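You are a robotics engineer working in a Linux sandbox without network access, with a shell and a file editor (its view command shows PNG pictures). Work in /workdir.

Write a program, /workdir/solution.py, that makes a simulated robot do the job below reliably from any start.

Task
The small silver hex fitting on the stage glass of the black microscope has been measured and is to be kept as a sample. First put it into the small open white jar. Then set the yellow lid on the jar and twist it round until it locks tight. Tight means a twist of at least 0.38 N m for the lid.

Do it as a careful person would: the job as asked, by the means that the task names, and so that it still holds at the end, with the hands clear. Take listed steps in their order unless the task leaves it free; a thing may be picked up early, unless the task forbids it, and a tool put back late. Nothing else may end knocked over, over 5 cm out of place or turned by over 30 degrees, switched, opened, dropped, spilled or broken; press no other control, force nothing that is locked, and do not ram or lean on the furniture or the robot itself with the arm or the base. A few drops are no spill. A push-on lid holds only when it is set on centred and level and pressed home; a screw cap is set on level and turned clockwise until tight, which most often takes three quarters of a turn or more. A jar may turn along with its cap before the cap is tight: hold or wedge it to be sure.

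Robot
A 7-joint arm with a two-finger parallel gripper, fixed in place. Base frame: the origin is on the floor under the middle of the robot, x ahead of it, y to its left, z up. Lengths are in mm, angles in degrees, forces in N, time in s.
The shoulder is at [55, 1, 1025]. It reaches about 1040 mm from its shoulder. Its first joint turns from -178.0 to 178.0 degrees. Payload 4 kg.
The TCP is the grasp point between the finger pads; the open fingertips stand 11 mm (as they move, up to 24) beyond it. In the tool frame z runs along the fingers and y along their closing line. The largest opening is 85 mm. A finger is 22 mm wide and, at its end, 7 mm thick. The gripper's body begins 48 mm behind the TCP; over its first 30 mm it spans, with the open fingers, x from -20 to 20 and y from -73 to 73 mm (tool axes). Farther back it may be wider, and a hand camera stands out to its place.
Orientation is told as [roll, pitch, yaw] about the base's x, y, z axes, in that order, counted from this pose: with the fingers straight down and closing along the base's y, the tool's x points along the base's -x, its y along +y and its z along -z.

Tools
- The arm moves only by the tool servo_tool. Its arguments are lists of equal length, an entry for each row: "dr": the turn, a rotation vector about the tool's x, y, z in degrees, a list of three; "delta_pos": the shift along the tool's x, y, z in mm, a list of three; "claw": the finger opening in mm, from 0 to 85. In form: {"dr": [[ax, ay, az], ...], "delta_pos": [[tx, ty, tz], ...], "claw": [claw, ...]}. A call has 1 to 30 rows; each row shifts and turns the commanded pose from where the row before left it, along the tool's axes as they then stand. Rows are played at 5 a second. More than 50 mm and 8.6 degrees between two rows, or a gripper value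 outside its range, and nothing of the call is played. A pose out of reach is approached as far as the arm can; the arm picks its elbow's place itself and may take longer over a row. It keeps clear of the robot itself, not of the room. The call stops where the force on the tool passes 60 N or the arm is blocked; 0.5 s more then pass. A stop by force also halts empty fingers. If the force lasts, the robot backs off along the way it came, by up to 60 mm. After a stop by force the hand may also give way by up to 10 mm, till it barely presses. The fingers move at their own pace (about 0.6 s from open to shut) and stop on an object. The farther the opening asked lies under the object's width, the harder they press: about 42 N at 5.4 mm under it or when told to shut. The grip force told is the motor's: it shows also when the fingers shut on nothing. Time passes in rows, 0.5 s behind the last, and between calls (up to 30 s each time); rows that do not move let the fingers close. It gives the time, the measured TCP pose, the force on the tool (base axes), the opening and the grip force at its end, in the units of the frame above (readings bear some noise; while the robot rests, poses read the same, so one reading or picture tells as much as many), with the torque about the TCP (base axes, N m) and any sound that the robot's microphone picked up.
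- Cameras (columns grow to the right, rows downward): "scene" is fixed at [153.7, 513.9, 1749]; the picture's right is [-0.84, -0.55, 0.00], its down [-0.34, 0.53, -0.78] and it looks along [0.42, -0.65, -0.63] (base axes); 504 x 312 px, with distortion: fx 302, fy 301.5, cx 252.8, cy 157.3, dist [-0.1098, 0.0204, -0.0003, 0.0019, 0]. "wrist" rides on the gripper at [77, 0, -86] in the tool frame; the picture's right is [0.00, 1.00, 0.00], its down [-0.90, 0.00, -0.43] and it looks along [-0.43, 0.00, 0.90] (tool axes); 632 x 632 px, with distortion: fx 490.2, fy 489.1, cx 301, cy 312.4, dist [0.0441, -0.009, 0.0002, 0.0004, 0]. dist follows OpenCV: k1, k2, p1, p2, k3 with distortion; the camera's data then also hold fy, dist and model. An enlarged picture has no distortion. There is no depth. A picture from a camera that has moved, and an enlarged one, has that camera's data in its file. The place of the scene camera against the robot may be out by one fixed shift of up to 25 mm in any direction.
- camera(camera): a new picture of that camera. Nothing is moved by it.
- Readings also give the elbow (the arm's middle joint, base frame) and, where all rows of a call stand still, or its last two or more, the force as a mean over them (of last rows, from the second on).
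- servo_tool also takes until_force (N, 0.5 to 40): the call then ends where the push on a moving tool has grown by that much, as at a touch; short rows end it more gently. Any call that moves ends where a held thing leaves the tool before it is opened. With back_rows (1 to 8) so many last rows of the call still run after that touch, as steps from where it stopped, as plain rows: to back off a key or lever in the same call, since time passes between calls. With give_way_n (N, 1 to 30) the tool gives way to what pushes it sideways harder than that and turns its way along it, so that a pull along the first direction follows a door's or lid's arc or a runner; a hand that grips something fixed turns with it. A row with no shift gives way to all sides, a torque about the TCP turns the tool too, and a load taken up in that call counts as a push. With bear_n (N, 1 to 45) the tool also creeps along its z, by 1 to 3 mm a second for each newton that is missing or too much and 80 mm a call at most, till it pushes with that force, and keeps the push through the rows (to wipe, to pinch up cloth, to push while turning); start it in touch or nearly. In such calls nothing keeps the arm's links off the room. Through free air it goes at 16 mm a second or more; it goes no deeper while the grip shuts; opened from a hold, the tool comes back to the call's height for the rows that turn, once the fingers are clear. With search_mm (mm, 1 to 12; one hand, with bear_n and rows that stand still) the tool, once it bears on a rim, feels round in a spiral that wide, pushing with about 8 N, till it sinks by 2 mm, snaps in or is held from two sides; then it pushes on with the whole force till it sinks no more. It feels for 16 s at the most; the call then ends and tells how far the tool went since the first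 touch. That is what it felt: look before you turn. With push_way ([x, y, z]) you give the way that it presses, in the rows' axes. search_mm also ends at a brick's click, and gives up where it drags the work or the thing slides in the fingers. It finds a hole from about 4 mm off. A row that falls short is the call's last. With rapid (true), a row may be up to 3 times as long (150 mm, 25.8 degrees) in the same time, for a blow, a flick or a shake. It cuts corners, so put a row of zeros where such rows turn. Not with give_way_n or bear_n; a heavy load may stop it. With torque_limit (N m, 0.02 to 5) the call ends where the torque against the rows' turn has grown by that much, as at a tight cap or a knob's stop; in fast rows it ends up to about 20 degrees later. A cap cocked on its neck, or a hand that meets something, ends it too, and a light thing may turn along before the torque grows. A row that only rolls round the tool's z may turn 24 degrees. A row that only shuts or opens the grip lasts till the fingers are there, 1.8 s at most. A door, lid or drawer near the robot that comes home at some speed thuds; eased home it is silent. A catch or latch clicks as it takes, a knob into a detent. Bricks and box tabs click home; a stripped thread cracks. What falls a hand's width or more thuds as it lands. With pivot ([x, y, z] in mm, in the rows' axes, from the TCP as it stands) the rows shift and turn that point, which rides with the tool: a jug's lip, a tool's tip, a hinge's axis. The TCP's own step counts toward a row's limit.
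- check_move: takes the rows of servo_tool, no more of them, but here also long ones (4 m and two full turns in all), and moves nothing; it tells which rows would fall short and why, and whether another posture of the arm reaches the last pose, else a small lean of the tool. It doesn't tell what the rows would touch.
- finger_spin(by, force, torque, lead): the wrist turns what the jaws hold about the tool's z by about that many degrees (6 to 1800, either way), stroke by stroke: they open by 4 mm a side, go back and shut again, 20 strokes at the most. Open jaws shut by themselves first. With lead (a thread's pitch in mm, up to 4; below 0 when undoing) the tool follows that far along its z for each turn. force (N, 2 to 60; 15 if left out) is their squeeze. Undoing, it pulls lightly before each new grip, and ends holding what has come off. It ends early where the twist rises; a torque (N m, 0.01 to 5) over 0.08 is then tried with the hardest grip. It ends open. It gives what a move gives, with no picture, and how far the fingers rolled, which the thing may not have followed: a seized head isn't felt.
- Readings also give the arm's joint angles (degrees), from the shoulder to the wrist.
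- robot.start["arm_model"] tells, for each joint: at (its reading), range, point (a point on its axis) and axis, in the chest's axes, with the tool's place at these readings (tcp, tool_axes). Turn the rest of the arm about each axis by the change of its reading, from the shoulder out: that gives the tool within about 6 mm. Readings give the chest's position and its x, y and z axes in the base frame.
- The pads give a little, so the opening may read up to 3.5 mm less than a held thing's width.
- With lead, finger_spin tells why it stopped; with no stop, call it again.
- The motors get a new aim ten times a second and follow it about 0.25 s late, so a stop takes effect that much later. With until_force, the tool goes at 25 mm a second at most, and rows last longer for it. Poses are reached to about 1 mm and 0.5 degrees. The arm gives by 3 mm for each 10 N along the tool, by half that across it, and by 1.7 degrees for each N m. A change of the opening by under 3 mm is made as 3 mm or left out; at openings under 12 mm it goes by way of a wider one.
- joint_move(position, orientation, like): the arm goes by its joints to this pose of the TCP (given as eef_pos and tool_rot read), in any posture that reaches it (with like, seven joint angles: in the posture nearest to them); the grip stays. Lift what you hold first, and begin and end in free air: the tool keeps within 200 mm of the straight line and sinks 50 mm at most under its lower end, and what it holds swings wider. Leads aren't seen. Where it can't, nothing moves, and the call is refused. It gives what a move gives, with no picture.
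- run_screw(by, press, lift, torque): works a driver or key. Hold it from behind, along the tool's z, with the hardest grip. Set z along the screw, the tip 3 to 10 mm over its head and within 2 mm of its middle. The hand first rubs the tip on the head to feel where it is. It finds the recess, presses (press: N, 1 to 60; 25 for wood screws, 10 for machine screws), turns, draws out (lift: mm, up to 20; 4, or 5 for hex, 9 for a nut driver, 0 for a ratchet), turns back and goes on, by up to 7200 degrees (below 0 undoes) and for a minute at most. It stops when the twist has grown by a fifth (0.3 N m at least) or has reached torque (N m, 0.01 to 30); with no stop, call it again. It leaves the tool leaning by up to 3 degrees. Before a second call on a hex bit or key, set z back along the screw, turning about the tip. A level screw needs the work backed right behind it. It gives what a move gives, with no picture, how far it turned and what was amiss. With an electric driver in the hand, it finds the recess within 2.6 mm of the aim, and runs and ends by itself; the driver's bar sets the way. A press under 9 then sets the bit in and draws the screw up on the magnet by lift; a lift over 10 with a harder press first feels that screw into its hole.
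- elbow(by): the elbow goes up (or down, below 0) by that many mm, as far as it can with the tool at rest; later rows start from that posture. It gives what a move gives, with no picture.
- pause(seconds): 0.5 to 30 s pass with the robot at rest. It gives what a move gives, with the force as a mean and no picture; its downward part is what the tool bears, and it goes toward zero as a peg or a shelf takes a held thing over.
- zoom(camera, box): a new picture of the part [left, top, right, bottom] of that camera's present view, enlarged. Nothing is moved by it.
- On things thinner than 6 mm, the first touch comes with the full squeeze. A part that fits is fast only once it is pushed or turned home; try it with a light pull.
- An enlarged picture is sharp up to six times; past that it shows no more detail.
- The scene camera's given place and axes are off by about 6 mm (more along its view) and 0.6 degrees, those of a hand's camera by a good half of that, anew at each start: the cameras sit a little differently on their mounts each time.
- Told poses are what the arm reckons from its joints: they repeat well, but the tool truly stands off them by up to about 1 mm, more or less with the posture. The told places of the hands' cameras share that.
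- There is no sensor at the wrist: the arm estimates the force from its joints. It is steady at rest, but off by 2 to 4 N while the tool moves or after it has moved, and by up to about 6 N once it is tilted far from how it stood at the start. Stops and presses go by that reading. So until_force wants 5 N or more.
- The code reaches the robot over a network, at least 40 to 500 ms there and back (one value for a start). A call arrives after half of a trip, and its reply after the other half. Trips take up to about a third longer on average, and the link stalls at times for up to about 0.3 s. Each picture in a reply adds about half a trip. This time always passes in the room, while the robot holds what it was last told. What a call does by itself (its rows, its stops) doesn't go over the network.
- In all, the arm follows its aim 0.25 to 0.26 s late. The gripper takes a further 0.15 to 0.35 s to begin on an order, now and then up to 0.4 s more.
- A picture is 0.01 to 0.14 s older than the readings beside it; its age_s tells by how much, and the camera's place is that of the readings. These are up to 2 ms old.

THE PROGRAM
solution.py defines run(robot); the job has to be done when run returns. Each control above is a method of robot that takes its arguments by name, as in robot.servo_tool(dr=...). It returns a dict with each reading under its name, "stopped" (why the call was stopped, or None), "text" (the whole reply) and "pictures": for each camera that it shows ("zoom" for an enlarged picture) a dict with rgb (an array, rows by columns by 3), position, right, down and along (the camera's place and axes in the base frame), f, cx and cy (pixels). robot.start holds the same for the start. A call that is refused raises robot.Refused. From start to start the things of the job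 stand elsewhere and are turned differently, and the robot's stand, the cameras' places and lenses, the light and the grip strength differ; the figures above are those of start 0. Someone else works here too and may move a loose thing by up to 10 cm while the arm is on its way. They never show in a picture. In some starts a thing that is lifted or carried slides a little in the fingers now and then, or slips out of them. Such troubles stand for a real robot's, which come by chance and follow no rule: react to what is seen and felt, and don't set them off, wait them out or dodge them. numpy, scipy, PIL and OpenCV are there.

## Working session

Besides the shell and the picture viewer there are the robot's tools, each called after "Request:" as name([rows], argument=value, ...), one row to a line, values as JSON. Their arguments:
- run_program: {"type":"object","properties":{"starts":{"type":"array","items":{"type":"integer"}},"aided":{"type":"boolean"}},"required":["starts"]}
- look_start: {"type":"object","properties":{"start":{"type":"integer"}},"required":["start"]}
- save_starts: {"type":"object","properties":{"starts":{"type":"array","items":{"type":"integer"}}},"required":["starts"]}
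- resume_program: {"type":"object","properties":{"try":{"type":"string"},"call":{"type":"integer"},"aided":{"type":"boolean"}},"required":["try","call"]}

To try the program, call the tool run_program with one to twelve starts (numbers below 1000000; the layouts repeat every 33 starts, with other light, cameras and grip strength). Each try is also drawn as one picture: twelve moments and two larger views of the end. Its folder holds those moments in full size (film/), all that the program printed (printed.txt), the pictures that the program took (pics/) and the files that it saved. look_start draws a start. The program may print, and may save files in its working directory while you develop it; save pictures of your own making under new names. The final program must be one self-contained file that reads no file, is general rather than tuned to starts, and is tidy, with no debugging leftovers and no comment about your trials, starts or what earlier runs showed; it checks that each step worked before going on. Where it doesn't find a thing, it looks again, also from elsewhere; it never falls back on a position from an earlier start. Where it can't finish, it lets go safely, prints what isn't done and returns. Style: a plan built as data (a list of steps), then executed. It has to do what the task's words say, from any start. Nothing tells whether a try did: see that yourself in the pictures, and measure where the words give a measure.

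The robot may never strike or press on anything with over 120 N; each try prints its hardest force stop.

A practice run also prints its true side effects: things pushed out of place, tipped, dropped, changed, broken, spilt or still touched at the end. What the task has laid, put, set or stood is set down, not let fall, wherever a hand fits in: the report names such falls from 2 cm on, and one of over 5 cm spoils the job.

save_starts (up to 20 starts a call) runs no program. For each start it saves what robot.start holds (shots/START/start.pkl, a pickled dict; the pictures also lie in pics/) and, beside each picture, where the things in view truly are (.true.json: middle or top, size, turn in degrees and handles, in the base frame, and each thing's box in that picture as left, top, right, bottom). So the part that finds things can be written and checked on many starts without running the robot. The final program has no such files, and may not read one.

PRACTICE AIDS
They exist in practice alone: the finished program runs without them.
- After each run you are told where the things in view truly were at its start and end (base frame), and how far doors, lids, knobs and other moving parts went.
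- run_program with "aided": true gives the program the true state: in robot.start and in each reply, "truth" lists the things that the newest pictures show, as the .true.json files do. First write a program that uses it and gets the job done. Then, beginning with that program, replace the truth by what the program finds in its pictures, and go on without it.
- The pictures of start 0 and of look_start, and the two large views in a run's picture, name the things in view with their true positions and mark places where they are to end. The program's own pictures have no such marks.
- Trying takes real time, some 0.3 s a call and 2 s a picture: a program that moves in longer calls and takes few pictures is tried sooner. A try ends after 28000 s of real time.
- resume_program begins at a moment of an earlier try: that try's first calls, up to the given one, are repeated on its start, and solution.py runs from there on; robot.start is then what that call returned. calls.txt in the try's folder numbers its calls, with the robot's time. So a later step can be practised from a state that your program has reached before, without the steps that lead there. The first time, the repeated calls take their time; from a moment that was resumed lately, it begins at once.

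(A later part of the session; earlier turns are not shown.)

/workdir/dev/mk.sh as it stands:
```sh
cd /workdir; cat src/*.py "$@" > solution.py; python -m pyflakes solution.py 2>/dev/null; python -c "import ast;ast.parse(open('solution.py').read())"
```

```bash
cd /workdir && sed -n 1,400p src/d_job.py
```

```text
def hand_at(point, heading, tilt, beyond=14.0):
    """The pose that has this point between the fingers, so far beyond the TCP."""
    R = tool(heading, tilt)
    return Pose(point - beyond * R[:, 2], R)


def drawn_back(pose, back, up=0.0):
    return shifted(pose, UP * up - toward(heading_of(pose.R)) * back)


def withdrawn(pose, back, up=0.0):
    return shifted(pose, UP * up - pose.R[:, 2] * back)


def lowest(pose, opening):
    """The height of the hand's lowest point."""
    return (pose.p + hand_points(opening) @ pose.R.T)[:, 2].min()


def is_lying(fitting):
    return abs(fitting.R[2, 2]) < 0.7


class Rover:
    """Gets the hand about the microscope, and looks."""

    def __init__(self, robot):
        self.robot, self.arm = robot, Arm(robot)
        self.kinematics = self.arm.kinematics
        self.site = self.jar = self.held = None
        self.mount, self.searches, self.refused = np.zeros(6), Counter(), []

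    def look(self):
        self.arm.rest()
        return View(self.robot.camera(camera="wrist")["pictures"]["wrist"], self.arm.pose, self.arm.gap, self.mount)

    def has_slipped(self):
        return self.held is not None and self.arm.gap < self.held.gap - 6

    def check_hold(self):
        if self.has_slipped():
            raise Setback(f"the {self.held.name} has slipped from the fingers")

    def azimuth(self, point):
        return bearing(point - self.kinematics.shoulder)

    def gaps(self, poses, opening, floor, things=(), postures=None):
        """The rows of gaps round the hand at these poses, and one for the arm."""
        postures = map(self.kinematics.posture, poses) if postures is None else postures
        arm = self.site.distance(np.array([self.kinematics.links(joints) for joints in postures])).min(1) - ARM_R
        return np.vstack([self.site.clearance(poses, opening, floor, things), arm])

    def merit(self, poses, opening, floor=0.0, things=()):
        """Up to 1 where these poses are easy for the arm and leave room round it; below 0 where they fail."""
        ease = min(map(self.kinematics.ease, poses))
        return ease if ease < 0 else min(ease, (self.gaps(poses, opening, floor, things).min() - 3) / 17)

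    def best(self, plans, opening, floor=0.0, things=()):
        """The best of these plans, each a cost and a list of poses."""
        rated = [(self.merit(poses, opening, floor, things), cost, poses) for cost, poses in plans]
        rated = [(merit - cost, poses) for merit, cost, poses in rated if merit > 0]
        if not rated:
            raise Setback("there is no room for the hand")
        return max(rated, key=lambda plan: plan[0])[1]

    def vantage(self, target, distance, aside, tilt):
        """A pose that aims the camera at the target, from about this side and tilt."""
        plans = []
        for turn, lean in itertools.product(range(-60, 61, 15), range(-20, 41, 10)):
            R = tool(self.azimuth(target) + aside + turn, tilt + lean)
            pose = Pose(target - R @ (CAMERA + distance * CAMERA_AIM), R)
            plans.append((0.004 * abs(turn) + 0.012 * abs(lean), [pose]))
        return self.best(plans, 85, CLUTTER_Z + 15)[0]

    def hub(self, azimuth, tilt):
        """A pose near the robot and high up, clear of the mast, and of the microscope wherever that stands."""
        wrist, R = at(self.kinematics.shoulder + toward(max(azimuth, -10)) * 100, 1450), tool(azimuth, tilt)
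        return Pose(wrist + self.kinematics.hand_length * R[:, 2], R)

    def is_clear(self, poses, postures):
        """Whether the arm has room on this way; near its ends, about as much as there will do."""
        jar = [] if self.jar is None else [self.jar + UP * 15 * bool(self.held)]
        gaps = self.gaps(poses, self.arm.opening, CLUTTER_Z, jar, postures)
        gone = np.cumsum([0] + [np.linalg.norm(b.p - a.p) for a, b in zip(poses, poses[1:])])
        enough = np.minimum(gaps[:, :1] + 0.08 * gone, gaps[:, -1:] + 0.08 * (gone[-1] - gone))
        return np.all(gaps > np.minimum(25, enough - 3))

    def can_swing(self, start, end):
        """Whether turning the joints evenly takes the arm on a clear way, and not one that the robot has refused."""
        postures = np.linspace(start, end, 20 + int(abs(end - start).max() / 8))
        return (not any(np.allclose((start, end), way, atol=8) for way in self.refused)
                and self.is_clear([self.kinematics.pose(joints) for joints in postures], postures))

    def can_move(self, start, end):
        """Whether the straight way between two poses is clear, and easy for the arm."""
        path = [start] + between(start, end, 20, 7)
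        postures = np.array([self.kinematics.posture(pose) for pose in path])
        return (min(map(self.kinematics.ease, path[1:])) > 0 and abs(np.diff(postures[:, 3:], axis=0)).max() < 25
                and self.is_clear(path, postures))

    def waypoints(self, goal, tilts, places):
        """The present pose, poses in free air with these tilts at these places, and the goal."""
        ends = self.arm.pose, goal
        poses = [withdrawn(end, back, up) for end in ends for back, up in ((0, 70), (0, 200), (70, 0), (140, 50))]
        for place in itertools.starmap(self.site.point, itertools.product(*places)):
            poses += [Pose(place, tool(self.azimuth(place) + turn, tilt))
                      for tilt in tilts for turn in (-90, -45, 0, 60)]
        return [ends[0], *(pose for pose in poses if self.merit([pose], 85, CLUTTER_Z) > 0.15), goal]

    def route(self, poses, passable):
        """The cheapest way by some of these poses from the first to the last, or None; a load is kept back from the
        counter's edge."""
        joints = np.array([self.arm.joints] + [self.kinematics.posture(pose) for pose in poses[1:]])
        points = np.array([pose.p for pose in poses])
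        costs = 40 + abs(joints[:, None] - joints).max(-1) + 0.3 * np.linalg.norm(points[:, None] - points, axis=-1)
        if self.held:
            costs += 2 * np.maximum(0, COUNTER_EDGE + 230 - self.site.local(points)[:, 0])
        chain = cheapest_chain(costs, lambda a, b: passable(poses[a], poses[b], joints[a], joints[b]))
        return chain and [poses[k] for k in chain]

    def swing_to(self, goal):
        """Try to reach a pose by the joints; tells whether that worked."""
        poses = self.waypoints(goal, (10, 50), ((-340, -170, 0), (-40, 160, 340), (1070, 1240)))
        way = self.route(poses, lambda _, __, start, end: self.can_swing(start, end))
        for pose in way or ():
            start, end = self.arm.joints, self.kinematics.posture(pose)
            try:
                for joints in self.kinematics.stages(start, end)[:-1]:
                    self.arm.swing(self.kinematics.pose(joints), joints)
                self.arm.swing(pose)
            except self.robot.Refused:
                self.refused.append((start, end))
                return False
        return bool(way)

    def go(self, goal):
        """Bring the hand round the microscope to a pose in free air: by the joints if it is empty, else straight."""
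        if self.held or not self.swing_to(goal):
            poses = self.waypoints(goal, (tilt_of(goal.R), 25), ((-220, -110, -30), (-40, 140, 310), (1070, 1205)))
            way = self.route(poses, lambda start, end, *_: self.can_move(start, end))
            if way is None:
                raise Setback("there is no clear way for the arm")
            self.arm.move(*way)

    def seek(self, name, find, targets):
        """Look for a thing round one target after the other, and then round each from other sides."""
        if not self.held:
            self.arm.grip(85)
        self.searches[name] += 1
        as_held = tilt_of(self.arm.pose.R)
        for aside, target in itertools.product(np.roll((35, -80, -25), self.searches[name]), targets):
            tilt = as_held if self.held else 65 if target[2] >= GLASS_Z else 15
            try:
                self.go(self.vantage(target, 270, aside, tilt))
            except Setback:
                self.check_hold()
                continue
            found = find(self.look(), target, 220)
            if found is not None:
                return found
        raise Setback(f"the {name} is not to be seen")


def find_loose_lid(view, near, reach):
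    return find_lid(view, near, reach, COUNTER_Z + LID_H)


def find_capped_jar(view, near, reach):
    lid = find_lid(view, near, reach, CAPPED_Z)
    return None if lid is None else at(lid, RIM_Z)


class Job(Rover):
    """The steps of the job, and what is known of the things: None for one that has to be looked for."""

    def __init__(self, robot):
        super().__init__(robot)
        self.lid = self.fitting = self.home = None
        self.last_seen = {}
        self.calibrated = self.held_by_end = self.carried = self.filled = self.capped = self.threaded = False
        self.firm_twists = 0

    @property
    def tight(self):
        return self.threaded and self.firm_twists >= 3

    # The workplace

    def find_microscope(self):
        self.arm.move(Pose(at(self.arm.pose.p, max(self.arm.pose.p[2], 1200)), self.arm.pose.R))
        shoulder = self.kinematics.shoulder
        for azimuth in (-15, -55, 25, 65, -95, -35, 5, 45):
            self.arm.swing(self.hub(azimuth, 65))
            first = find_glass(self.look(), shoulder)
            if not first:
                continue
            dip = np.degrees(np.arctan2(1410 - GLASS_Z, apart(first.origin, shoulder) - 330))
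            self.arm.swing(self.hub(self.azimuth(first.origin), np.clip(108 - dip, 50, 75)))
            second = find_glass(self.look(), shoulder)
            if second and apart(first.origin, second.origin) < 60:
                self.site = second
                return
        raise Setback("the microscope is not to be seen")

    def survey_counter(self):
        """Calibrate the wrist camera on the counter's grain, and note the jar and the lid if they show."""
        centre, views = self.site.point(*COUNTER_SPOTS[0], COUNTER_Z), []
        for distance, aside, tilt in ((390, 0, 50), (300, -60, 35), (260, 0, 0), (300, 60, 15), (300, -110, 10)):
            with contextlib.suppress(Setback):
                self.go(self.vantage(centre, distance, aside, tilt))
                views.append(self.look())
        mount = mount_error(views, centre)
        if mount is None:
            raise Setback("the views of the counter do not agree")
        self.mount, self.calibrated = mount, True
        for view in reversed(views):
            self.lid = find_loose_lid(view, centre, 280) if self.lid is None else self.lid
            self.jar = find_jar(view, centre, 280) if self.jar is None else self.jar

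    def lose(self, name, place):
        """Note that a thing has to be looked for, first round this place."""
        self.last_seen[name] = self.site.below(place)
        setattr(self, name, None)

    def places_to_look(self, name, spots):
        first = [self.last_seen[name]] if name in self.last_seen else []
        return first + [self.site.point(x, y, COUNTER_Z) for x, y in spots]

    def others(self, name):
        """Where the other loose things are."""
        things = {"jar": self.jar, "lid": None if self.capped else self.lid,
                  "fitting": None if self.filled or self.fitting is None else self.fitting.p}
        return [place for other, place in things.items() if other != name and place is not None]

    # Holding things

    def grasp_plan(self, point, heading, tilt, beyond=15.0, width=20):
        """The poses for taking a low thing at this point: looking from just behind, and hovering over the hold."""
        grasp, floor = hand_at(point, heading, tilt, beyond), self.site.below(point)[2]
        grasp = shifted(grasp, UP * max(0, floor + 1.5 - lowest(grasp, width), floor + 4 - lowest(grasp, 0)))
        return [withdrawn(grasp, 55), shifted(grasp, UP * HOVER)]

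    def take(self, name, thing, narrowest, widest):
        """Shut the fingers on a thing with this pose; they push it to the middle between them."""
        opening = self.arm.claw
        self.arm.grip(0)
        if not narrowest < self.arm.gap < widest:
            self.arm.grip(opening)
            self.lose(name, thing.p)
            raise Setback(f"the fingers did not shut on the {name}")
        across = self.arm.pose.R[:, 1]
        centred = shifted(thing, across * (across @ (self.arm.pose.p - thing.p)))
        self.held = Hold(name, self.arm.gap, self.arm.pose, centred)

    def hold(self, thing):
        self.held = self.held._replace(hand=self.arm.pose, thing=thing)

    def holds(self, name):
        return self.held is not None and self.held.name == name

    @property
    def thing(self):
        """The pose of what the hand holds."""
        return moved_with(self.arm.pose, self.held.hand, self.held.thing)

    def release(self):
        self.arm.unload()
        self.arm.grip(min(85, self.held.gap + 15))
        self.held = None

    def put_aside(self):
        """Set what the hand holds down on a bare part of the counter, if possible so that it is easy to take again."""
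        hand, thing, others, plans = self.arm.pose, self.thing, self.others(self.held.name), []
        spots = [self.site.point(x, y, COUNTER_Z + 30) for x in range(-160, -30, 40) for y in range(280, 440, 50)]
        for spot, turn, steeper in itertools.product(spots, range(-180, 180, 20), (0, 30)):
            down, laid = (spun(spun(shifted(pose, spot - thing.p), spot, -steeper, hand.R[:, 1]), spot, turn)
                          for pose in (hand, thing))
            free = min([130] + [apart(spot, other) for other in others])
            cost = 0.002 * abs(turn) + 0.02 * steeper + 0.001 * apart(spot, thing.p) - 0.02 * free
            again = next(self.fitting_plans(laid))[1] if is_lying(laid) else []
            plans += [(cost, [shifted(down, UP * 70), down, *again]), (cost + 2, [shifted(down, UP * 70), down])]
        above, down, *_ = self.best(plans, 62, COUNTER_Z - 10, others)
        self.go(above)
        self.arm.move(down)
        self.let_go()

    def let_go(self):
        """Lower what the hand holds until it rests, open the fingers and draw them clear."""
        self.arm.feel(-UP * (self.thing.p[2] - self.site.below(self.thing.p)[2]))
        self.lose(self.held.name, self.thing.p)
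        self.release()
        self.back_off()

    def back_off(self):
        arm = self.arm
        if self.site and self.gaps([arm.pose], arm.opening, CLUTTER_Z).min() < 15:
            away = shifted(arm.pose, UP * 30) if self.held else withdrawn(arm.pose, 50, 10)
            arm.play(between(arm.pose, away, 10, 7), until_force=15)

    def recover(self):
        """After a setback: ease the hand, note what it has lost, and get it clear."""
        self.arm.unload()
        self.arm.play([self.arm.pose] * 5)
        if self.has_slipped():
            if self.jar is not None:
                self.lose("jar", self.jar)
            self.lose(self.held.name, self.thing.p)
            self.held = None
        if self.holds("jar"):
            self.let_go()
        self.back_off()

    def give_up(self):
        """Leave nothing in the hand, and the jar where it stood if that can be done."""
        with contextlib.suppress(Setback, self.robot.Refused):
            if self.held:
                self.put_aside()
            if self.carried and self.jar is not None:
                self.put_jar_back()
        self.recover()
        if self.held:
            self.let_go()

    # The jar

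    def jar_in(self, view, near, reach):
        """The jar's place in a view, or None; notes whether the lid is on it."""
        for capped in (self.capped, not self.capped) if self.filled and not self.held else (self.capped,):
            found = (find_capped_jar if capped else find_jar)(view, near, reach)
            if found is not None:
                if self.capped and not capped:
                    self.lose("lid", found)
                self.capped, self.threaded = capped, self.threaded and capped
                return found
        return None

    def locate_jar(self):
        self.jar = self.seek("jar", self.jar_in, self.places_to_look("jar", COUNTER_SPOTS))

    def spot_jar(self, view):
        """Update the jar's place from a near view; it is a setback if it is not about where it was. Its home is
        where it was first seen so, or where someone else has put it since."""
        found = self.jar_in(view, self.jar, 20)
        if found is None or apart(found, self.jar) > 15:
            self.lose("jar", self.jar)
            raise Setback("the jar is not where it was")
        self.jar = found
        if self.home is None or not self.carried and apart(found, self.home) > 45:
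            x, y, _ = self.site.local(found)
            self.home = self.site.point(max(x, COUNTER_EDGE + 42), max(y, BESIDE_BASE), RIM_Z)

    def jar_hold(self, place, heading, tilt):
        """The poses for taking the jar by its top at this place, or leaving it there: above, behind, at it, lifted."""
        pose = hand_at(at(place, JAR_GRIP_Z), heading, tilt)
        return [withdrawn(pose, 60, 50), withdrawn(pose, 60), pose, shifted(pose, UP * LIFT)]

    def room_to_hold(self, place):
        """The merit of the best steep hold on a jar at this place."""
        return max(self.merit(self.jar_hold(place, heading, JAR_TILTS[0]), 60) for heading in range(0, 360, 15))

    def room_to_turn(self, place):
        """The merit of turning the hand round and round above a jar at this place."""
        poses = [Pose(at(place, z), tool(self.azimuth(place) + turn))
                 for turn in range(0, 360, 30) for z in (982, 1030)]
        return min(self.merit(poses[:2], 62), (self.site.clearance(poses, 62).min() - 3) / 17)

    def jar_way(self, place, tilt):
        """Holds on the jar all along a low way to this place, round the base and the cases; or None."""
        start, end = self.site.local(self.jar), self.site.local(place)
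        corners = [np.minimum(start[:2], BARE), np.minimum(end[:2], BARE)]
        if min(start[1], end[1]) < BEFORE_BASE:
            corners[1:1] = [(LANE_X, y) for _, y in corners]
        corners = [self.jar, *(self.site.point(x, y, RIM_Z) for x, y in corners), place]
        spots = [self.jar] + [spot for a, b in zip(corners, corners[1:])
                              for spot in np.linspace(a, b, int(np.ceil(apart(a, b) / 25)) + 1)[1:]] + [place]
        headings = np.arange(-180, 180, 6)
        holds = [[self.jar_hold(spot, self.site.yaw + heading, tilt) for heading in headings] for spot in spots]
        merits = np.array([[self.merit(hold if k in (0, len(spots) - 1) else hold[-1:], 60) for hold in row]
                           for k, row in enumerate(holds)])
        turns = abs(wrap(headings[:, None] - headings))
        picks = cheapest_picks(np.where(merits > 0, (1 - merits) ** 2 + 0.0002 * abs(headings), np.inf),
                               np.where(turns <= 18, 0.004 * turns, np.inf))
        return picks and [row[pick] for row, pick in zip(holds, picks)]

    def carry_jar(self, places, tilts):
        """Take the jar and carry it until it hangs above the first of these places that it can be brought to."""
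        way = next(filter(None, itertools.starmap(self.jar_way, itertools.product(places, tilts))), None)
        if way is None:
            raise Setback("there is no clear way for the jar")
        (above, behind, grasp, _), planned = way[0], self.jar
        self.arm.grip(60)
        self.go(above)
        self.spot_jar(self.look())
        self.arm.move(behind, until_force=10)
        self.spot_jar(self.look())
        self.arm.settle(shifted(grasp, self.jar - planned), until_force=10)
        self.take("jar", Pose(at(self.jar, JAR_GRIP_Z), np.eye(3)), 38, 50)
        self.carried = True
```

```bash
cd /workdir && sed -n 400,770p src/d_job.py
```

```text
        self.carried = True
        self.arm.move(shifted(self.arm.pose, UP * LIFT))
        self.arm.move(*(hold[-1] for hold in way[1:]))

    def lower_jar(self):
        touched = self.arm.feel(-UP * (LIFT + 10))
        self.check_hold()
        if not touched:
            raise Setback("the jar did not come to stand")

    def set_jar_down(self):
        self.lower_jar()
        self.jar = at(self.thing.p, RIM_Z)
        self.release()
        self.arm.move(withdrawn(self.arm.pose, 60))
        self.spot_jar(self.look())
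        self.arm.move(shifted(self.arm.pose, UP * 50))

    def move_jar(self, places):
        self.carry_jar(places, JAR_TILTS)
        self.set_jar_down()

    def has_room(self):
        if self.threaded:
            return self.tight or self.site.local(self.jar)[1] < BEFORE_BASE or self.room_to_hold(self.jar) > 0.2
        back_from_edge = self.filled or self.site.local(self.jar)[0] > COUNTER_EDGE + 55
        return self.holds("jar") or back_from_edge and self.room_to_turn(self.jar) > 0.2

    def make_room(self):
        """Stand the jar where the hand can turn above it, well back from the counter's edge."""
        if self.held:
            self.put_aside()
            return
        places = [self.site.point(x, y, RIM_Z) for x in range(-190, -60, 25) for y in range(260, 420, 25)]
        others = [other for other in self.others("jar") if other[2] < CLUTTER_Z]

        def worth(place):
            free = min([200] + [apart(point, other) for point in np.linspace(self.jar, place, 12) for other in others])
            return min(self.room_to_turn(place), (free - 55) / 60) - 0.001 * apart(place, self.jar)

        self.move_jar(sorted(places, key=worth, reverse=True)[:12:3])

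    def mouth_plans(self, back, up):
        """Plans to bring what the hand holds to the jar's mouth, having seen that from so far behind and above."""
        for turn in range(-180, 180, 10):
            mouth = spun(standing(self.arm.pose, self.thing, self.jar), self.jar, turn)
            sight = drawn_back(mouth, back, up)
            overhang = max(0, COUNTER_EDGE + 70 - self.site.local(sight.p)[0])
            yield 0.003 * abs(turn) + 0.01 * overhang, [sight, shifted(mouth, UP * 30), mouth]

    def look_down_on_jar(self):
        """A picture of the jar from right above."""
        plans = []
        for turn in range(-150, 151, 15):
            pose = Pose(at(self.jar, CAP_GRIP_Z), tool(self.azimuth(self.jar) + turn))
            plans.append((0.002 * abs(turn), [drawn_back(pose, 45, 47), shifted(pose, UP * 27), pose]))
        self.arm.grip(62)
        self.go(self.best(plans, 62)[0])
        view = self.look()
        self.spot_jar(view)
        return view

    # The fitting

    def fitting_in(self, view, near, reach):
        """The fitting's pose in a view of the stage or the counter, or None."""
        if near[2] >= GLASS_Z:
            site = find_glass(view, self.kinematics.shoulder)
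            if site and apart(site.origin, self.site.origin) < 30 and abs(wrap(site.yaw - self.site.yaw)) < 10:
                self.site = site
        places = self.site.open_places(near, reach, view.position)
        for other in self.others("fitting"):
            places = places[np.linalg.norm(places + UP * 40 - other, axis=1) > 42]
        return pick_out_fitting(view, places)

    def locate_fitting(self):
        places = self.places_to_look("fitting", LANDING_SPOTS)
        gone = "fitting" in self.last_seen
        self.filled = gone and jar_is_filled(self.look_down_on_jar(), self.jar)
        if not self.filled:
            places.insert(int(gone), at(self.site.origin, GLASS_Z))
            self.fitting = self.seek("fitting", self.fitting_in, places)

    def fitting_plans(self, fitting):
        """Plans to take the fitting by one end, so that the other can be lowered into the jar."""
        if is_lying(fitting):
            axis = fitting.R[:, 2]
            for tilt in (-30, -35, -25, -40, -45):
                yield 0.01 * abs(tilt + 30), self.grasp_plan(fitting.p + axis * FITTING_GRIP, bearing(axis), tilt)
            return
        for aside, tilt in itertools.product(range(-130, 91, 5), (45, 52, 58, 62, 66, 70, 73)):
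            cost = 0.002 * abs(aside + 50) + 0.2 * (aside > 0) + 0.01 * abs(tilt - 62)
            yield cost, self.grasp_plan(fitting.p + UP * FITTING_GRIP, self.azimuth(fitting.p) + aside, tilt)

    def shifting_plans(self, fitting):
        """Plans to take the fitting anyhow by its middle."""
        for turn, tilt, beyond in itertools.product(range(0, 360, 15), range(0, 76, 15), (14, 21)):
            cost = 0.01 * abs(wrap(turn, 90)) + 0.003 * abs(tilt - 30) + 0.02 * beyond
            yield cost, self.grasp_plan(fitting.p, bearing(fitting.R[:, 2] + fitting.R[:, 0] / 99) + turn, tilt, beyond)

    def grasp_fitting(self, plans, opening):
        behind, hover = self.best(plans(self.fitting), opening, things=self.others("fitting"))
        self.arm.grip(opening)
        self.go(behind)
        seen = find_fitting(self.look(), self.site.below(self.fitting.p), 10)
        if seen is None or seen.R[:, 2] @ self.fitting.R[:, 2] < 0.9:
            self.lose("fitting", self.fitting.p)
            self.fitting = seen
            raise Setback("the fitting is not as it was")
        hover = min((poses[-1] for _, poses in plans(seen)),
                    key=lambda pose: np.linalg.norm(pose.p - hover.p) + np.linalg.norm(turn_between(pose.R, hover.R)))
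        grasp = shifted(hover, -UP * HOVER)
        self.arm.move(withdrawn(grasp, 30), until_force=8)
        self.arm.settle(grasp, until_force=8)
        self.take("fitting", seen, 17, 36)
        self.arm.move(hover)
        self.arm.move(withdrawn(self.arm.pose, 50))

    def fitting_is_handy(self):
        """Whether the fitting is held by its end, or lies so that it can be taken there."""
        if self.held:
            return self.held_by_end
        return any(self.merit(poses, 38, things=self.others("fitting")) > 0.05
                   for _, poses in self.fitting_plans(self.fitting))

    def shift_fitting(self):
        self.held_by_end = False
        if not self.held:
            self.grasp_fitting(self.shifting_plans, 50)
        self.put_aside()

    def take_fitting(self):
        self.held_by_end = True
        self.grasp_fitting(self.fitting_plans, 38)

    def bottle_fitting(self):
        """Lower the fitting into the mouth as far as the fingers can follow, and let it go."""
        arm = self.arm
        self.go(self.best(self.mouth_plans(90, 40), 22)[0])
        self.spot_jar(self.look())
        for beyond in (1, 4, -2):
            aim = self.jar + toward(heading_of(arm.pose.R)) * beyond + UP * (FITTING_H / 2 + 16)
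            arm.settle(standing(arm.pose, self.thing, aim))
            if not jar_shows(self.look(), self.jar):
                raise Setback("the jar is not under the fitting")
            met_rim = arm.feel(UP * (RIM_Z + 2 - lowest(arm.pose, 20)))
            self.check_hold()
            if not met_rim:
                break
        else:
            arm.move(shifted(arm.pose, UP * 30))
            self.put_aside()
            raise Setback("the fitting does not go through the jar's mouth")
        self.lose("fitting", self.thing.p)
        arm.grip(self.held.gap + 12)
        self.held = None
        arm.move(shifted(arm.pose, UP * 70), step=10)
        self.filled = jar_is_filled(self.look_down_on_jar(), self.jar)

    # The lid

    def locate_lid(self):
        self.lid = self.seek("lid", find_loose_lid, self.places_to_look("lid", COUNTER_SPOTS))

    def lid_plans(self):
        """Plans to take the lid: with the fingers straight down, or else leaning."""
        for turn, tilt in itertools.product(range(-180, 180, 15), (0, 20, 40)):
            cost = 0.002 * abs(turn) + 0.02 * tilt
            grasp = shifted(self.grasp_plan(self.lid, self.azimuth(self.lid) + turn, tilt, width=47)[1], -UP * HOVER)
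            yield cost, [drawn_back(withdrawn(grasp, 75), 25), withdrawn(grasp, 35), grasp]

    def take_lid(self):
        sight, behind, grasp = self.best(self.lid_plans(), 62, things=self.others("lid"))
        self.arm.grip(62)
        self.go(sight)
        seen = find_loose_lid(self.look(), self.lid, 20)
        if seen is None or apart(seen, self.lid) > 15:
            self.lose("lid", self.lid)
            raise Setback("the lid is not where it was")
        self.arm.move(shifted(behind, seen - self.lid))
        self.arm.settle(shifted(grasp, seen - self.lid), until_force=8)
        self.take("lid", Pose(seen, np.eye(3)), 43, 50)
        self.arm.move(withdrawn(self.arm.pose, 60, 5))

    def jar_comes_along(self):
        """Whether the lid in the hand is on the jar's neck: lifted and shifted, it then comes to stand as high."""
        arm = self.arm
        arm.move(shifted(arm.pose, UP * LIFT), drawn_back(arm.pose, 50, LIFT), until_force=10)
        if not arm.feel(-UP * (LIFT + 6)):
            return False
        self.jar, self.carried = at(self.thing.p, RIM_Z), True
        return True

    def set_lid_on(self):
        arm = self.arm
        self.go(self.best(self.mouth_plans(45, 43), 48)[0])
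        view = self.look()
        self.check_hold()
        self.hold(find_held_lid(view, self.thing) or self.thing)
        self.spot_jar(view)
        arm.settle(standing(arm.pose, self.thing, self.jar + UP * (LID_H / 2 + 10)))
        touched = arm.feel(-UP * 27)
        if touched and self.thing.p[2] > RIM_Z + 2:
            arm.play([arm.pose] * 3, bear_n=10, search_mm=3)
        self.check_hold()
        if not touched or self.thing.p[2] > RIM_Z + 2 and not self.jar_comes_along():
            raise Setback("the lid does not go over the jar's neck")
        self.capped, self.held = True, self.held._replace(name="jar")
        if tilt_of(arm.pose.R) > 5:
            self.release()
            arm.move(withdrawn(arm.pose, 60))

    def roll(self, degrees, **options):
        """Turn the tool clockwise about its own axis."""
        start, rows = self.arm.pose, int(abs(degrees) / 15) + 1
        return self.arm.play([Pose(start.p, start.R @ turned(UP * degrees * k / rows)) for k in range(1, rows + 1)],
                             **options)

    def run_lid_down(self):
        """Turn the lid, stroke by stroke, until the jar turns along with it."""
        arm, total = self.arm, 0
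        if not self.held:
            self.look_down_on_jar()
            if not self.capped:
                raise Setback("the lid is not on the jar")
            arm.move(Pose(at(self.jar, 1005), arm.pose.R))
        while total < THREAD:
            if not self.held:
                self.roll(-np.clip(THREAD - total - 150 - arm.joints[6], 0, 160 - arm.joints[6]))
                arm.settle(Pose(at(self.jar, CAP_GRIP_Z), tool(heading_of(arm.pose.R))), until_force=8)
                self.take("jar", Pose(self.jar, np.eye(3)), 43, 50)
            stroke = min(arm.joints[6] + 160, THREAD - total)
            self.roll(stroke, bear_n=THREAD_PUSH)
            total += stroke
            self.jar = at(arm.pose.p, RIM_Z)
            self.release()
        self.threaded, self.firm_twists = True, 0
        arm.move(shifted(arm.pose, UP * 70))

    def is_wedged(self):
        x, y, _ = self.site.local(self.jar)
        return abs(x - (BASE_FRONT - JAR_R)) < 7 and -20 < y - WEDGE_Y < 12

    def wedge_jar(self):
        """Stand the jar against the front of the microscope's base."""
        self.carry_jar([self.site.point(BASE_FRONT - JAR_R - 12, WEDGE_Y, RIM_Z)], JAR_TILTS)
        self.lower_jar()
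        self.arm.move(shifted(self.arm.pose, UP * 4))
        if not self.arm.feel(self.site.axes[:, 0] * 24):
            raise Setback("the jar does not meet the base")
        self.set_jar_down()

    def edge_plans(self):
        """Plans to set the tips of the shut fingers on the lid's edge, where a push toward the base turns it."""
        heading = self.site.yaw - EDGE_SIDE
        edge = at(self.jar, CAPPED_Z) - toward(heading) * LID_R
        for roll in range(0, 61, 10):
            R = tool(heading, EDGE_SLOPE) @ turned(UP * roll)
            middle = Pose(edge - R[:, 2] * FINGERTIP, R)
            first, last = (shifted(middle, toward(heading + 90) * way) for way in EDGE_WAY)
            yield 0.01 * abs(roll - 40), [withdrawn(first, 60), last, first]

    def touch_edge(self):
        """Bring the shut fingers down on the lid's edge, and again farther in or out if the height of the touch
        shows that it is off the middle of their sloping tips; tells the force on the hand before the touch."""
        arm, touch = self.arm, self.best(self.edge_plans(), 0)[-1]
        arm.grip(0)
        for _ in range(4):
            arm.settle(shifted(touch, UP * 7), until_force=8)
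            arm.rest()
            tare = arm.force
            arm.feel(-UP * 19)
            too_low = touch.p[2] - 1 - arm.pose.p[2]
            if abs(too_low) < 2:
                return tare
            touch = shifted(touch, toward(self.site.yaw - EDGE_SIDE) * 0.6 * too_low)
        raise Setback("the fingers did not meet the lid's edge")

    def twist(self, tare):
        """Press the jar by its lid's edge into the corner between the counter and the base, then drive that edge
        along; tells where the fingertips were after each push, and the force on them."""
        arm, start, tangent = self.arm, self.arm.pose.p, toward(self.site.yaw + 90 - EDGE_SIDE)
        goal, force, pushes = self.site.axes @ unit(EDGE_FORCE), np.zeros(3), []
        full = np.linalg.norm(EDGE_FORCE) - max(0, tare @ goal)
        for stroke in (0, 0, 0, 0, *EDGE_STROKES):
            size, left = np.linalg.norm(force), np.ptp(EDGE_WAY) - (arm.pose.p - start) @ tangent
            if left < 3 or arm.pose.p[2] < start[2] - 4:
                break
            step = (tangent * min(stroke, left) + arm.pose.R[:, 2] * GIVE * (full - size) if stroke
                    else GIVE * (force - goal * min(full, 0.8 * size + 22)))
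            if arm.play(between(arm.pose, shifted(arm.pose, step), 4, 7)):
                raise Setback("the fingers do not stay on the lid's edge")
            force = arm.force - tare
            pushes.append((arm.pose.p + arm.pose.R[:, 2] * FINGERTIP, force))
            self.probe(*(force @ self.site.axes), np.linalg.norm(arm.force), np.cross(toward(bearing(pushes[-1][0] - self.jar)), force)[2] * LID_R / 10, EDGE_WAY[0] + (arm.pose.p - start) @ tangent, -force @ tangent * LID_R / 10, arm.pose.p[2] - start[2])
        return pushes

    def probe(self, *values):
        pass

    def tighten_lid(self):
        arm = self.arm
        arm.grip(60)
        self.go(self.best(self.edge_plans(), 0)[0])
        self.spot_jar(self.look())
        if not self.is_wedged():
            raise Setback("the jar no longer stands against the base")
        pushes = self.twist(self.touch_edge())
        arm.unload()
        arm.move(withdrawn(arm.pose, 60))
        arm.grip(60)
        self.spot_jar(self.look())
        twist = max(np.cross(toward(bearing(tip - self.jar)), force)[2] for tip, force in pushes) * LID_R / 1000
        print(f"The lid bore a twist of {twist:.2f} N m.")
        self.threaded = twist > TIGHT / 2
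        self.firm_twists += twist > TIGHT * 1.1

    def is_home(self):
        return apart(self.jar, self.home) < 25

    def put_jar_back(self):
        """Stand the jar where it stood, by two holds if that is under the stage."""
        if self.site.local(self.jar)[1] < BEFORE_BASE:
            steps = [self.home + self.site.axes[:, 1] * out for out in range(0, 101, 10)]
            self.move_jar([place for place in steps if self.room_to_hold(place) > 0.4] or steps[-1:])
        if not self.is_home():
            self.move_jar([self.home])


Step = namedtuple("Step", "name action done")

PLAN = [
    Step("find the microscope", Job.find_microscope, lambda job: job.site is not None),
    Step("survey the counter", Job.survey_counter, lambda job: job.calibrated),
    Step("find the jar", Job.locate_jar, lambda job: job.jar is not None),
    Step("find the lid", Job.locate_lid, lambda job: job.capped or job.lid is not None),
    Step("make room round the jar", Job.make_room, Job.has_room),
    Step("find the fitting", Job.locate_fitting, lambda job: job.filled or job.fitting is not None),
    Step("shift the fitting to where it can be taken", Job.shift_fitting,
         lambda job: job.filled or job.fitting_is_handy()),
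    Step("take the fitting", Job.take_fitting, lambda job: job.filled or job.holds("fitting")),
    Step("put the fitting into the jar", Job.bottle_fitting, lambda job: job.filled),
    Step("take the lid", Job.take_lid, lambda job: job.capped or job.holds("lid")),
    Step("set the lid on the jar", Job.set_lid_on, lambda job: job.capped),
    Step("run the lid down its thread", Job.run_lid_down, lambda job: job.threaded),
    Step("wedge the jar", Job.wedge_jar, lambda job: job.tight or job.is_wedged()),
    Step("twist the lid tight", Job.tighten_lid, lambda job: job.tight),
    Step("put the jar back", Job.put_jar_back, Job.is_home),
]


def run(robot):
    """Always take the first step whose result does not hold, so that what comes undone is done again."""
    job, attempts = Job(robot), Counter()
    while step := next((step for step in PLAN if not step.done(job)), None):
        attempts[step] += 1
        if attempts[step] > ATTEMPTS:
            job.give_up()
            print("Not done: " + "; ".join(left.name for left in PLAN[PLAN.index(step):]) + ".")
            return
        try:
            step.action(job)
        except (Setback, robot.Refused) as setback:
            print(f"{step.name}: {setback}")
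            job.recover()
    print("The fitting is in the jar and the lid is tight.")
```

```bash
cd /workdir && sh dev/mk.sh dev/harness.py && cat dev/harness.py && cat dev/sum.py dev/tw.py && ls runs | tail -8
```

```text
import pickle, sys, time, traceback
_run = run
ATTEMPTS = 9
def run(robot):
    sys.stdout = open('log.txt', 'w', buffering=1)
    np.set_printoptions(precision=1, suppress=True, linewidth=220)
    pics, T, G = [], {}, globals()
    short = {'hex fitting': 'fit', 'yellow-lidded specimen jar': 'jar', 'lid': 'lid'}
    def who(n=3):
        return '<'.join(f.name for f in traceback.extract_stack()[::-1] if f.name not in ('who', 'call', 'look', 'play', '<genexpr>', 'wrapped', 'run', '<module>', '_run_code', '_run_module_as_main'))[:70]
    def note(r):
        for t in r.get('truth') or []: T[t['name']] = t
    def truth(r):
        out = []
        d = {short[t['name']]: t for t in r.get('truth') or [] if t['name'] in short}
        for n, t in d.items(): out.append(f"{n}{[int(v) for v in t['centre']]}y{t.get('yaw'):.0f}t{t.get('tilt')}")
        if 'jar' in d and 'lid' in d and d['lid']['centre'][2] > 950: out.append(f"REL {wrap(d['lid']['yaw'] - d['jar']['yaw']):.0f}")
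        return ' '.join(out)
    note(robot.start); print('start', truth(robot.start))
    class Spy:
        start, Refused, n = robot.start, robot.Refused, 0
        def __getattr__(s, name):
            def call(**kw):
                Spy.n += 1
                try: r = getattr(robot, name)(**kw)
                except robot.Refused as e:
                    print(Spy.n, name, 'REFUSED', str(e)[:150], who()); raise
                if name == 'check_move':
                    if 'would fall short' in r: print(Spy.n, 'check_move SHORT', r['text'][:200].replace('\n', ' '), who())
                elif name == 'zoom': pass
                elif name == 'camera':
                    note(r); print(Spy.n, f'PIC {len(pics)}', who(), '|', truth(r))
                    pics.append(dict(tag=who(), pic=r['pictures'][kw['camera']], pose=tuple(job[0].arm.pose), truth=r.get('truth'), gap=job[0].arm.gap, mount=job[0].mount if job else None, finds=[], site=(job[0].site.origin, job[0].site.yaw) if job[0].site else None))
                else:
                    R = Rotation.from_euler('xyz', r['tool_rot'], degrees=True).as_matrix() @ TOOL_AT_ZERO
                    extra = [l for l in r['text'].split('\n') if l.split(':')[0] not in ('t', 'eef_pos', 'tool_rot', 'wrist_force', 'mean force', 'ft_torque', 'finger_gap', 'finger_force', 'joint angles', 'elbow', 'chest position', 'chest axes', "joints allow a turn about the tool's z of")]
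                    print(Spy.n, f"t{r['t']:.0f}", name[:5], '<'.join(who().split('<')[:3]), np.array(r['eef_pos']), f"h{heading_of(R):.1f} t{np.degrees(np.arccos(np.clip(-R[2,2],-1,1))):.1f} r{np.degrees(R[2,1]):.1f}", 'F', np.array(r['wrist_force']), 'Tz', r['ft_torque'][2], 'g', r['finger_gap'], r['finger_force'], 'q', np.round(r['joint angles']).astype(int), ' '.join(extra)[:130])
                return r
            return call
    def spy(name):
        f = G[name]
        def wrapped(view, *a):
            t = time.process_time(); r = f(view, *a); v = view[0] if isinstance(view, list) else view
            s = r if not isinstance(r, (Pose, Site)) else (r.origin, round(r.yaw, 1)) if isinstance(r, Site) else (r.p, 'axis', np.degrees(r.R[:2, 2]))
            print('   ', name, s, [round(float(x), 2) for x in getattr(v, 'debug', ())], f'{time.process_time() - t:.1f}s')
            if pics: pics[-1]['finds'].append((name, tuple(r) if isinstance(r, Pose) else (r.origin, r.yaw) if isinstance(r, Site) else r, [tuple(x) if isinstance(x, Pose) else x for x in a if not isinstance(x, Site)]))
            return r
        G[name] = wrapped
    for name in [n for n in G if n.startswith('find_') and n not in ('find_loose_lid', 'find_capped_jar')] + ['pick_out_fitting', 'mount_error', 'jar_shows', 'jar_is_filled']: spy(name)
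    job = []; init = Job.__init__
    def keep(self, r): init(self, r); job.append(self)
    Job.__init__ = keep
    def probe(self, *v):
        if 'truth' in robot.start and 'PROBES' in G:
            Spy.n += 1; print('# probe', np.array(v), truth(robot.camera(camera='wrist')))
        else: print('# probe', np.array(v))
    Job.probe = probe
    def plain(v):
        if isinstance(v, Pose): return ('Pose', v.p, v.R)
        if isinstance(v, Hold): return ('Hold',) + tuple(map(plain, v))
        if isinstance(v, Site): return ('Site', v.origin, v.yaw)
        if isinstance(v, dict): return v.copy()
        if isinstance(v, tuple): return ('tuple',) + tuple(map(plain, v))
        return v
    def fancy(v):
        if isinstance(v, tuple): return Pose(*v[1:]) if v[0] == 'Pose' else Site(*v[1:]) if v[0] == 'Site' else Hold(*map(fancy, v[1:])) if v[0] == 'Hold' else tuple(map(fancy, v[1:]))
        return v
    states = {}
    def marked(step):
        def action(j):
            print('STEP', step.name, 'call', Spy.n)
            states[Spy.n] = dict(step=step.name, job={k: plain(v) for k, v in j.__dict__.items() if k not in ('robot', 'arm', 'kinematics')}, claw=j.arm.claw,
                start={**{k: Spy.start[k] for k in ('arm_model', 'chest position')}, **{k: v for k, v in j.arm.reading.items() if k not in ('pictures', 'truth')}})
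            pickle.dump(states, open('states.pkl', 'wb'))
            step.action(j)
        return step._replace(action=action)
    PLAN[:] = map(marked, PLAN)
    if 'STATE' in G:
        import base64
        st = pickle.loads(base64.b64decode(STATE)); Spy.start = st['start']; Spy.n = st['n']
        def keep(self, r):
            init(self, r); job.append(self); self.arm.claw = st['claw']
            for k, v in st['job'].items(): setattr(self, k, fancy(v))
        Job.__init__ = keep
    try: _run(Spy())
    except Exception: traceback.print_exc(file=sys.stdout)
    finally: pickle.dump((pics, T), open('pics.pkl', 'wb'))
# sum.py NNN : one block per try of that run number
import sys,glob,re
for d in sorted(glob.glob(f'/workdir/runs/{sys.argv[1]}_start*'),key=lambda d:int(d.split('start')[1])):
    L=open(d+'/log.txt').read().split('\n'); step=None; rel={}
    out=[]
    for l in L:
        if l.startswith('STEP'): step=l[5:].split(' call')[0]
        m=re.search(r'REL (-?\d+)',l)
        if m: rel.setdefault(step,[]).append(int(m[1]))
        if re.match(r'^[a-z][a-z ]*: |Not done|Traceback|\w*Error|The lid bore',l): out.append(l.replace('the arm did not get there','').replace('; the commanded pose is now the measured one','').replace('The lid bore a twist of','T')[:130])
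    a=rel.get('wedge the jar',[None])[0]; b=(rel.get('put the jar back') or rel.get('twist the lid tight') or [None])[-1]
    fill=[re.search(r'(True|False) \[([\d.]+)',l).group(2) for l in L if 'jar_is_filled' in l and '[' in l]
    grip=max([float(m[1]) for l in L for m in [re.search(r' g 4\d\.\d (\d+\.\d)',l)] if m] or [0])
    steps=''.join(l.split()[1][0] if 'back' not in l else 'B' for l in L if l.startswith('STEP'))
    print(d.split('/')[-1],steps,f'grip {grip:.0f} fill',','.join(fill),'REL',a,b,'+%d'%((a-b+180)%360-180) if None not in (a,b) else '', 'DONE' if 'lid is tight' in L[-2] else 'FAIL','|',' | '.join(out))
# tw.py runs: per twist: touch height, vision error, forces, REL
import sys,glob,re,numpy as np
for r in sys.argv[1:]:
  for d in sorted(glob.glob(f'/workdir/runs/{r}_start*'),key=lambda d:int(d.split('start')[1])):
    L=open(d+'/log.txt').read().split('\n')
    idx=[i for i,l in enumerate(L) if l.startswith('STEP twist')]
    for i in idx:
        j=next((k for k in range(i+1,len(L)) if L[k].startswith('STEP')),len(L))
        B=L[i:j]; rel=[int(m[1]) for l in B for m in [re.search(r'REL (-?\d+)',l)] if m]
        tr=[np.array(eval(m[1])) for l in B for m in [re.search(r'lid(\[[^]]*\])',l)] if m and 'PIC' in l]
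        se=[np.array(m[1].split(),float) for l in B for m in [re.search(r'find_lid \[([^]]*)\]',l)] if m]
        z=[float(m[1].split()[2]) for l in B for m in [re.search(r'feel<t[a-z_]*edge\S* \[([^]]*)\]',l)] if m]
        zs=[float(m[1].split()[2]) for l in B for m in [re.search(r'twist<tighten\S* \[([^]]*)\]',l)] if m]
        pr=[np.array(m[1].split(),float) for l in B for m in [re.search(r'# probe \[([^]]*)\]',l)] if m]
        if not z or not pr: continue
        print(d.split('/')[-1],'z',z,'err',(se[0]-tr[0]-0.5*np.sign(tr[0]))[:2].round(1) if tr else '','REL',rel,'moved',(se[-1]-se[0])[:2].round(0),'sink %.1f'%(z[-1]-min(zs)))
        print('     T',' '.join('%.0f'%p[4] for p in pr),'| s',' '.join('%.0f'%p[5] for p in pr))
083_start34
084_start34
085_start35
085_start37
085_start38
085_start40
085_start55
085_start62
```

Request:
run_program(starts=[35,55,62], aided=true)

```text
start 35: the program ran to its end; ended at 428 s after 216 calls; force stops 0; side effects: none; picture: runs/086_start35/film.png
truly, at the start (base frame, mm): hex fitting middle [328.0, -718.0, 1155.0], turned -107.0 degrees; yellow-lidded specimen jar middle [424.0, -482.0, 943.0], turned 18.0 degrees
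truly, at the end (base frame, mm): yellow-lidded specimen jar middle [427.0, -480.0, 943.0], turned 15.0 degrees; lid middle [427.0, -480.0, 968.0], turned 47.0 degrees; measuring microscope lamp dial middle [354.0, -552.0, 978.0], turned to 180.0 degrees (shut 0.0, open 180.0); measuring microscope stage middle [381.0, -736.0, 1114.0], slid to 0.0 (shut -20.0, open 20.0); measuring microscope cross slide middle [381.0, -735.0, 1062.0], slid to 0.0 (shut -20.0, open 20.0); third counter unit shallow drawer middle [591.0, -442.0, 766.0], slid to 0.0 (shut 0.0, open 394.0); instrument case middle [759.0, -632.0, 944.0], turned -135.0 degrees; micrometer case middle [781.0, -257.0, 926.0], turned -135.0 degrees; outside micrometer middle [777.0, -261.0, 935.0], turned -135.0 degrees; instrument case middle [865.0, -455.0, 927.0], turned -138.0 degrees
truly, parts that move: measuring microscope lamp dial turns from 0 (shut) to 180 (open) degrees: 180 at the start, 180 to 180 on the way, 180 at the end; third counter unit shallow drawer slides from 0 (shut) to 394 (open) mm: 0 at the start, 0 to 0 on the way, 0 at the end; measuring microscope cross slide slides from -20 (shut) to 20 (open) mm: 0 at the start, 0 to 0 on the way, 0 at the end; measuring microscope stage slides from -20 (shut) to 20 (open) mm: 0 at the start, 0 to 0 on the way, 0 at the end; measuring microscope front feed screw turns from -3600 (shut) to 3600 (open) degrees: 0 at the start, 0 to 0 on the way, 0 at the end; fourth counter unit shallow drawer slides from 0 (shut) to 394 (open) mm: 0 at the start, 0 to 0 on the way, 0 at the end; measuring microscope head slides from 0 (shut) to 40 (open) mm: 10 at the start, 10 to 10 on the way, 10 at the end; measuring microscope side feed screw turns from -3600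 (shut) to 3600 (open) degrees: 0 at the start, 0 to 0 on the way, 0 at the end

start 55: the program ran to its end; ended at 479 s after 232 calls; force stops 0; side effects: none; picture: runs/086_start55/film.png
truly, at the start (base frame, mm): hex fitting middle [507.0, 450.0, 1155.0], turned -92.0 degrees; yellow-lidded specimen jar middle [214.0, 570.0, 943.0], turned -121.0 degrees; measuring microscope front feed screw middle [513.0, 324.0, 1062.0], turned to 0.0 degrees (shut -3600.0, open 3600.0); measuring microscope lamp dial middle [340.0, 341.0, 978.0], turned to 180.0 degrees (shut 0.0, open 180.0)
truly, at the end (base frame, mm): yellow-lidded specimen jar middle [203.0, 570.0, 943.0], turned 9.0 degrees; lid middle [203.0, 570.0, 968.0], turned 113.0 degrees; instrument case middle [110.0, 613.0, 944.0], turned 0.0 degrees; measuring microscope cross slide middle [450.0, 489.0, 1062.0], slid to 0.0 (shut -20.0, open 20.0); measuring microscope stage middle [451.0, 490.0, 1114.0], slid to 0.0 (shut -20.0, open 20.0); measuring microscope lamp dial middle [340.0, 341.0, 978.0], turned to 180.0 degrees (shut 0.0, open 180.0); micrometer case middle [-170.0, 363.0, 926.0], turned 0.0 degrees; measuring microscope head middle [450.0, 535.0, 1423.0], slid to 10.0 (shut 0.0, open 40.0)
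truly, parts that move: measuring microscope front feed screw turns from -3600 (shut) to 3600 (open) degrees: 0 at the start, 0 to 0 on the way, 0 at the end; measuring microscope lamp dial turns from 0 (shut) to 180 (open) degrees: 180 at the start, 180 to 180 on the way, 180 at the end; measuring microscope head slides from 0 (shut) to 40 (open) mm: 10 at the start, 10 to 10 on the way, 10 at the end; measuring microscope stage slides from -20 (shut) to 20 (open) mm: 0 at the start, 0 to 0 on the way, 0 at the end; measuring microscope cross slide slides from -20 (shut) to 20 (open) mm: 0 at the start, 0 to 0 on the way, 0 at the end; third counter unit shallow drawer slides from 0 (shut) to 394 (open) mm: 0 at the start, 0 to 0 on the way, 0 at the end; measuring microscope side feed screw turns from -3600 (shut) to 3600 (open) degrees: 0 at the start, 0 to 0 on the way, 0 at the end; measuring microscope power button slides from 0 (shut) to 3 (open) mm: -0 at the start, -0 to -0 on the way, -0 at the end

start 62: the program ran to its end; ended at 504 s after 238 calls; force stops 1, the hardest at 60 N; side effects: none; picture: runs/086_start62/film.png
truly, at the start (base frame, mm): hex fitting middle [768.0, 40.0, 1155.0], turned 116.0 degrees; yellow-lidded specimen jar middle [578.0, 225.0, 943.0], turned 66.0 degrees; measuring microscope lamp dial middle [552.0, 0.0, 978.0], turned to 180.0 degrees (shut 0.0, open 180.0); measuring microscope front feed screw middle [662.0, -134.0, 1062.0], turned to 0.0 degrees (shut -3600.0, open 3600.0); measuring microscope stage middle [736.0, 28.0, 1114.0], slid to 0.0 (shut -20.0, open 20.0); measuring microscope cross slide middle [735.0, 27.0, 1062.0], slid to 0.0 (shut -20.0, open 20.0); lid middle [332.0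, 163.0, 921.0], turned -45.0 degrees; measuring microscope head middle [767.0, 60.0, 1423.0], slid to 10.0 (shut 0.0, open 40.0)
truly, at the end (base frame, mm): yellow-lidded specimen jar middle [482.0, 260.0, 943.0], turned -142.0 degrees; lid middle [482.0, 260.0, 968.0], turned -142.0 degrees; instrument case middle [636.0, 353.0, 944.0], turned -45.0 degrees; instrument case middle [460.0, 460.0, 927.0], turned -48.0 degrees; micrometer case middle [262.0, 375.0, 926.0], turned -45.0 degrees; outside micrometer middle [265.0, 371.0, 935.0], turned -45.0 degrees; measuring microscope cross slide middle [735.0, 27.0, 1062.0], slid to 0.0 (shut -20.0, open 20.0); measuring microscope stage middle [736.0, 28.0, 1114.0], slid to 0.0 (shut -20.0, open 20.0); measuring microscope front feed screw middle [662.0, -134.0, 1062.0], turned to 0.0 degrees (shut -3600.0, open 3600.0)
truly, parts that move: measuring microscope lamp dial turns from 0 (shut) to 180 (open) degrees: 180 at the start, 178.7 to 180 on the way, 178.9 at the end; measuring microscope front feed screw turns from -3600 (shut) to 3600 (open) degrees: 0 at the start, 0 to 0 on the way, 0 at the end; measuring microscope stage slides from -20 (shut) to 20 (open) mm: 0 at the start, 0 to 0 on the way, 0 at the end; measuring microscope cross slide slides from -20 (shut) to 20 (open) mm: 0 at the start, 0 to 0 on the way, 0 at the end; measuring microscope head slides from 0 (shut) to 40 (open) mm: 10 at the start, 10 to 10 on the way, 10 at the end; measuring microscope side feed screw turns from -3600 (shut) to 3600 (open) degrees: 0 at the start, 0 to 0 on the way, 0 at the end; fourth counter unit shallow drawer slides from 0 (shut) to 394 (open) mm: 0 at the start, 0 to 0 on the way, 0 at the end
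```

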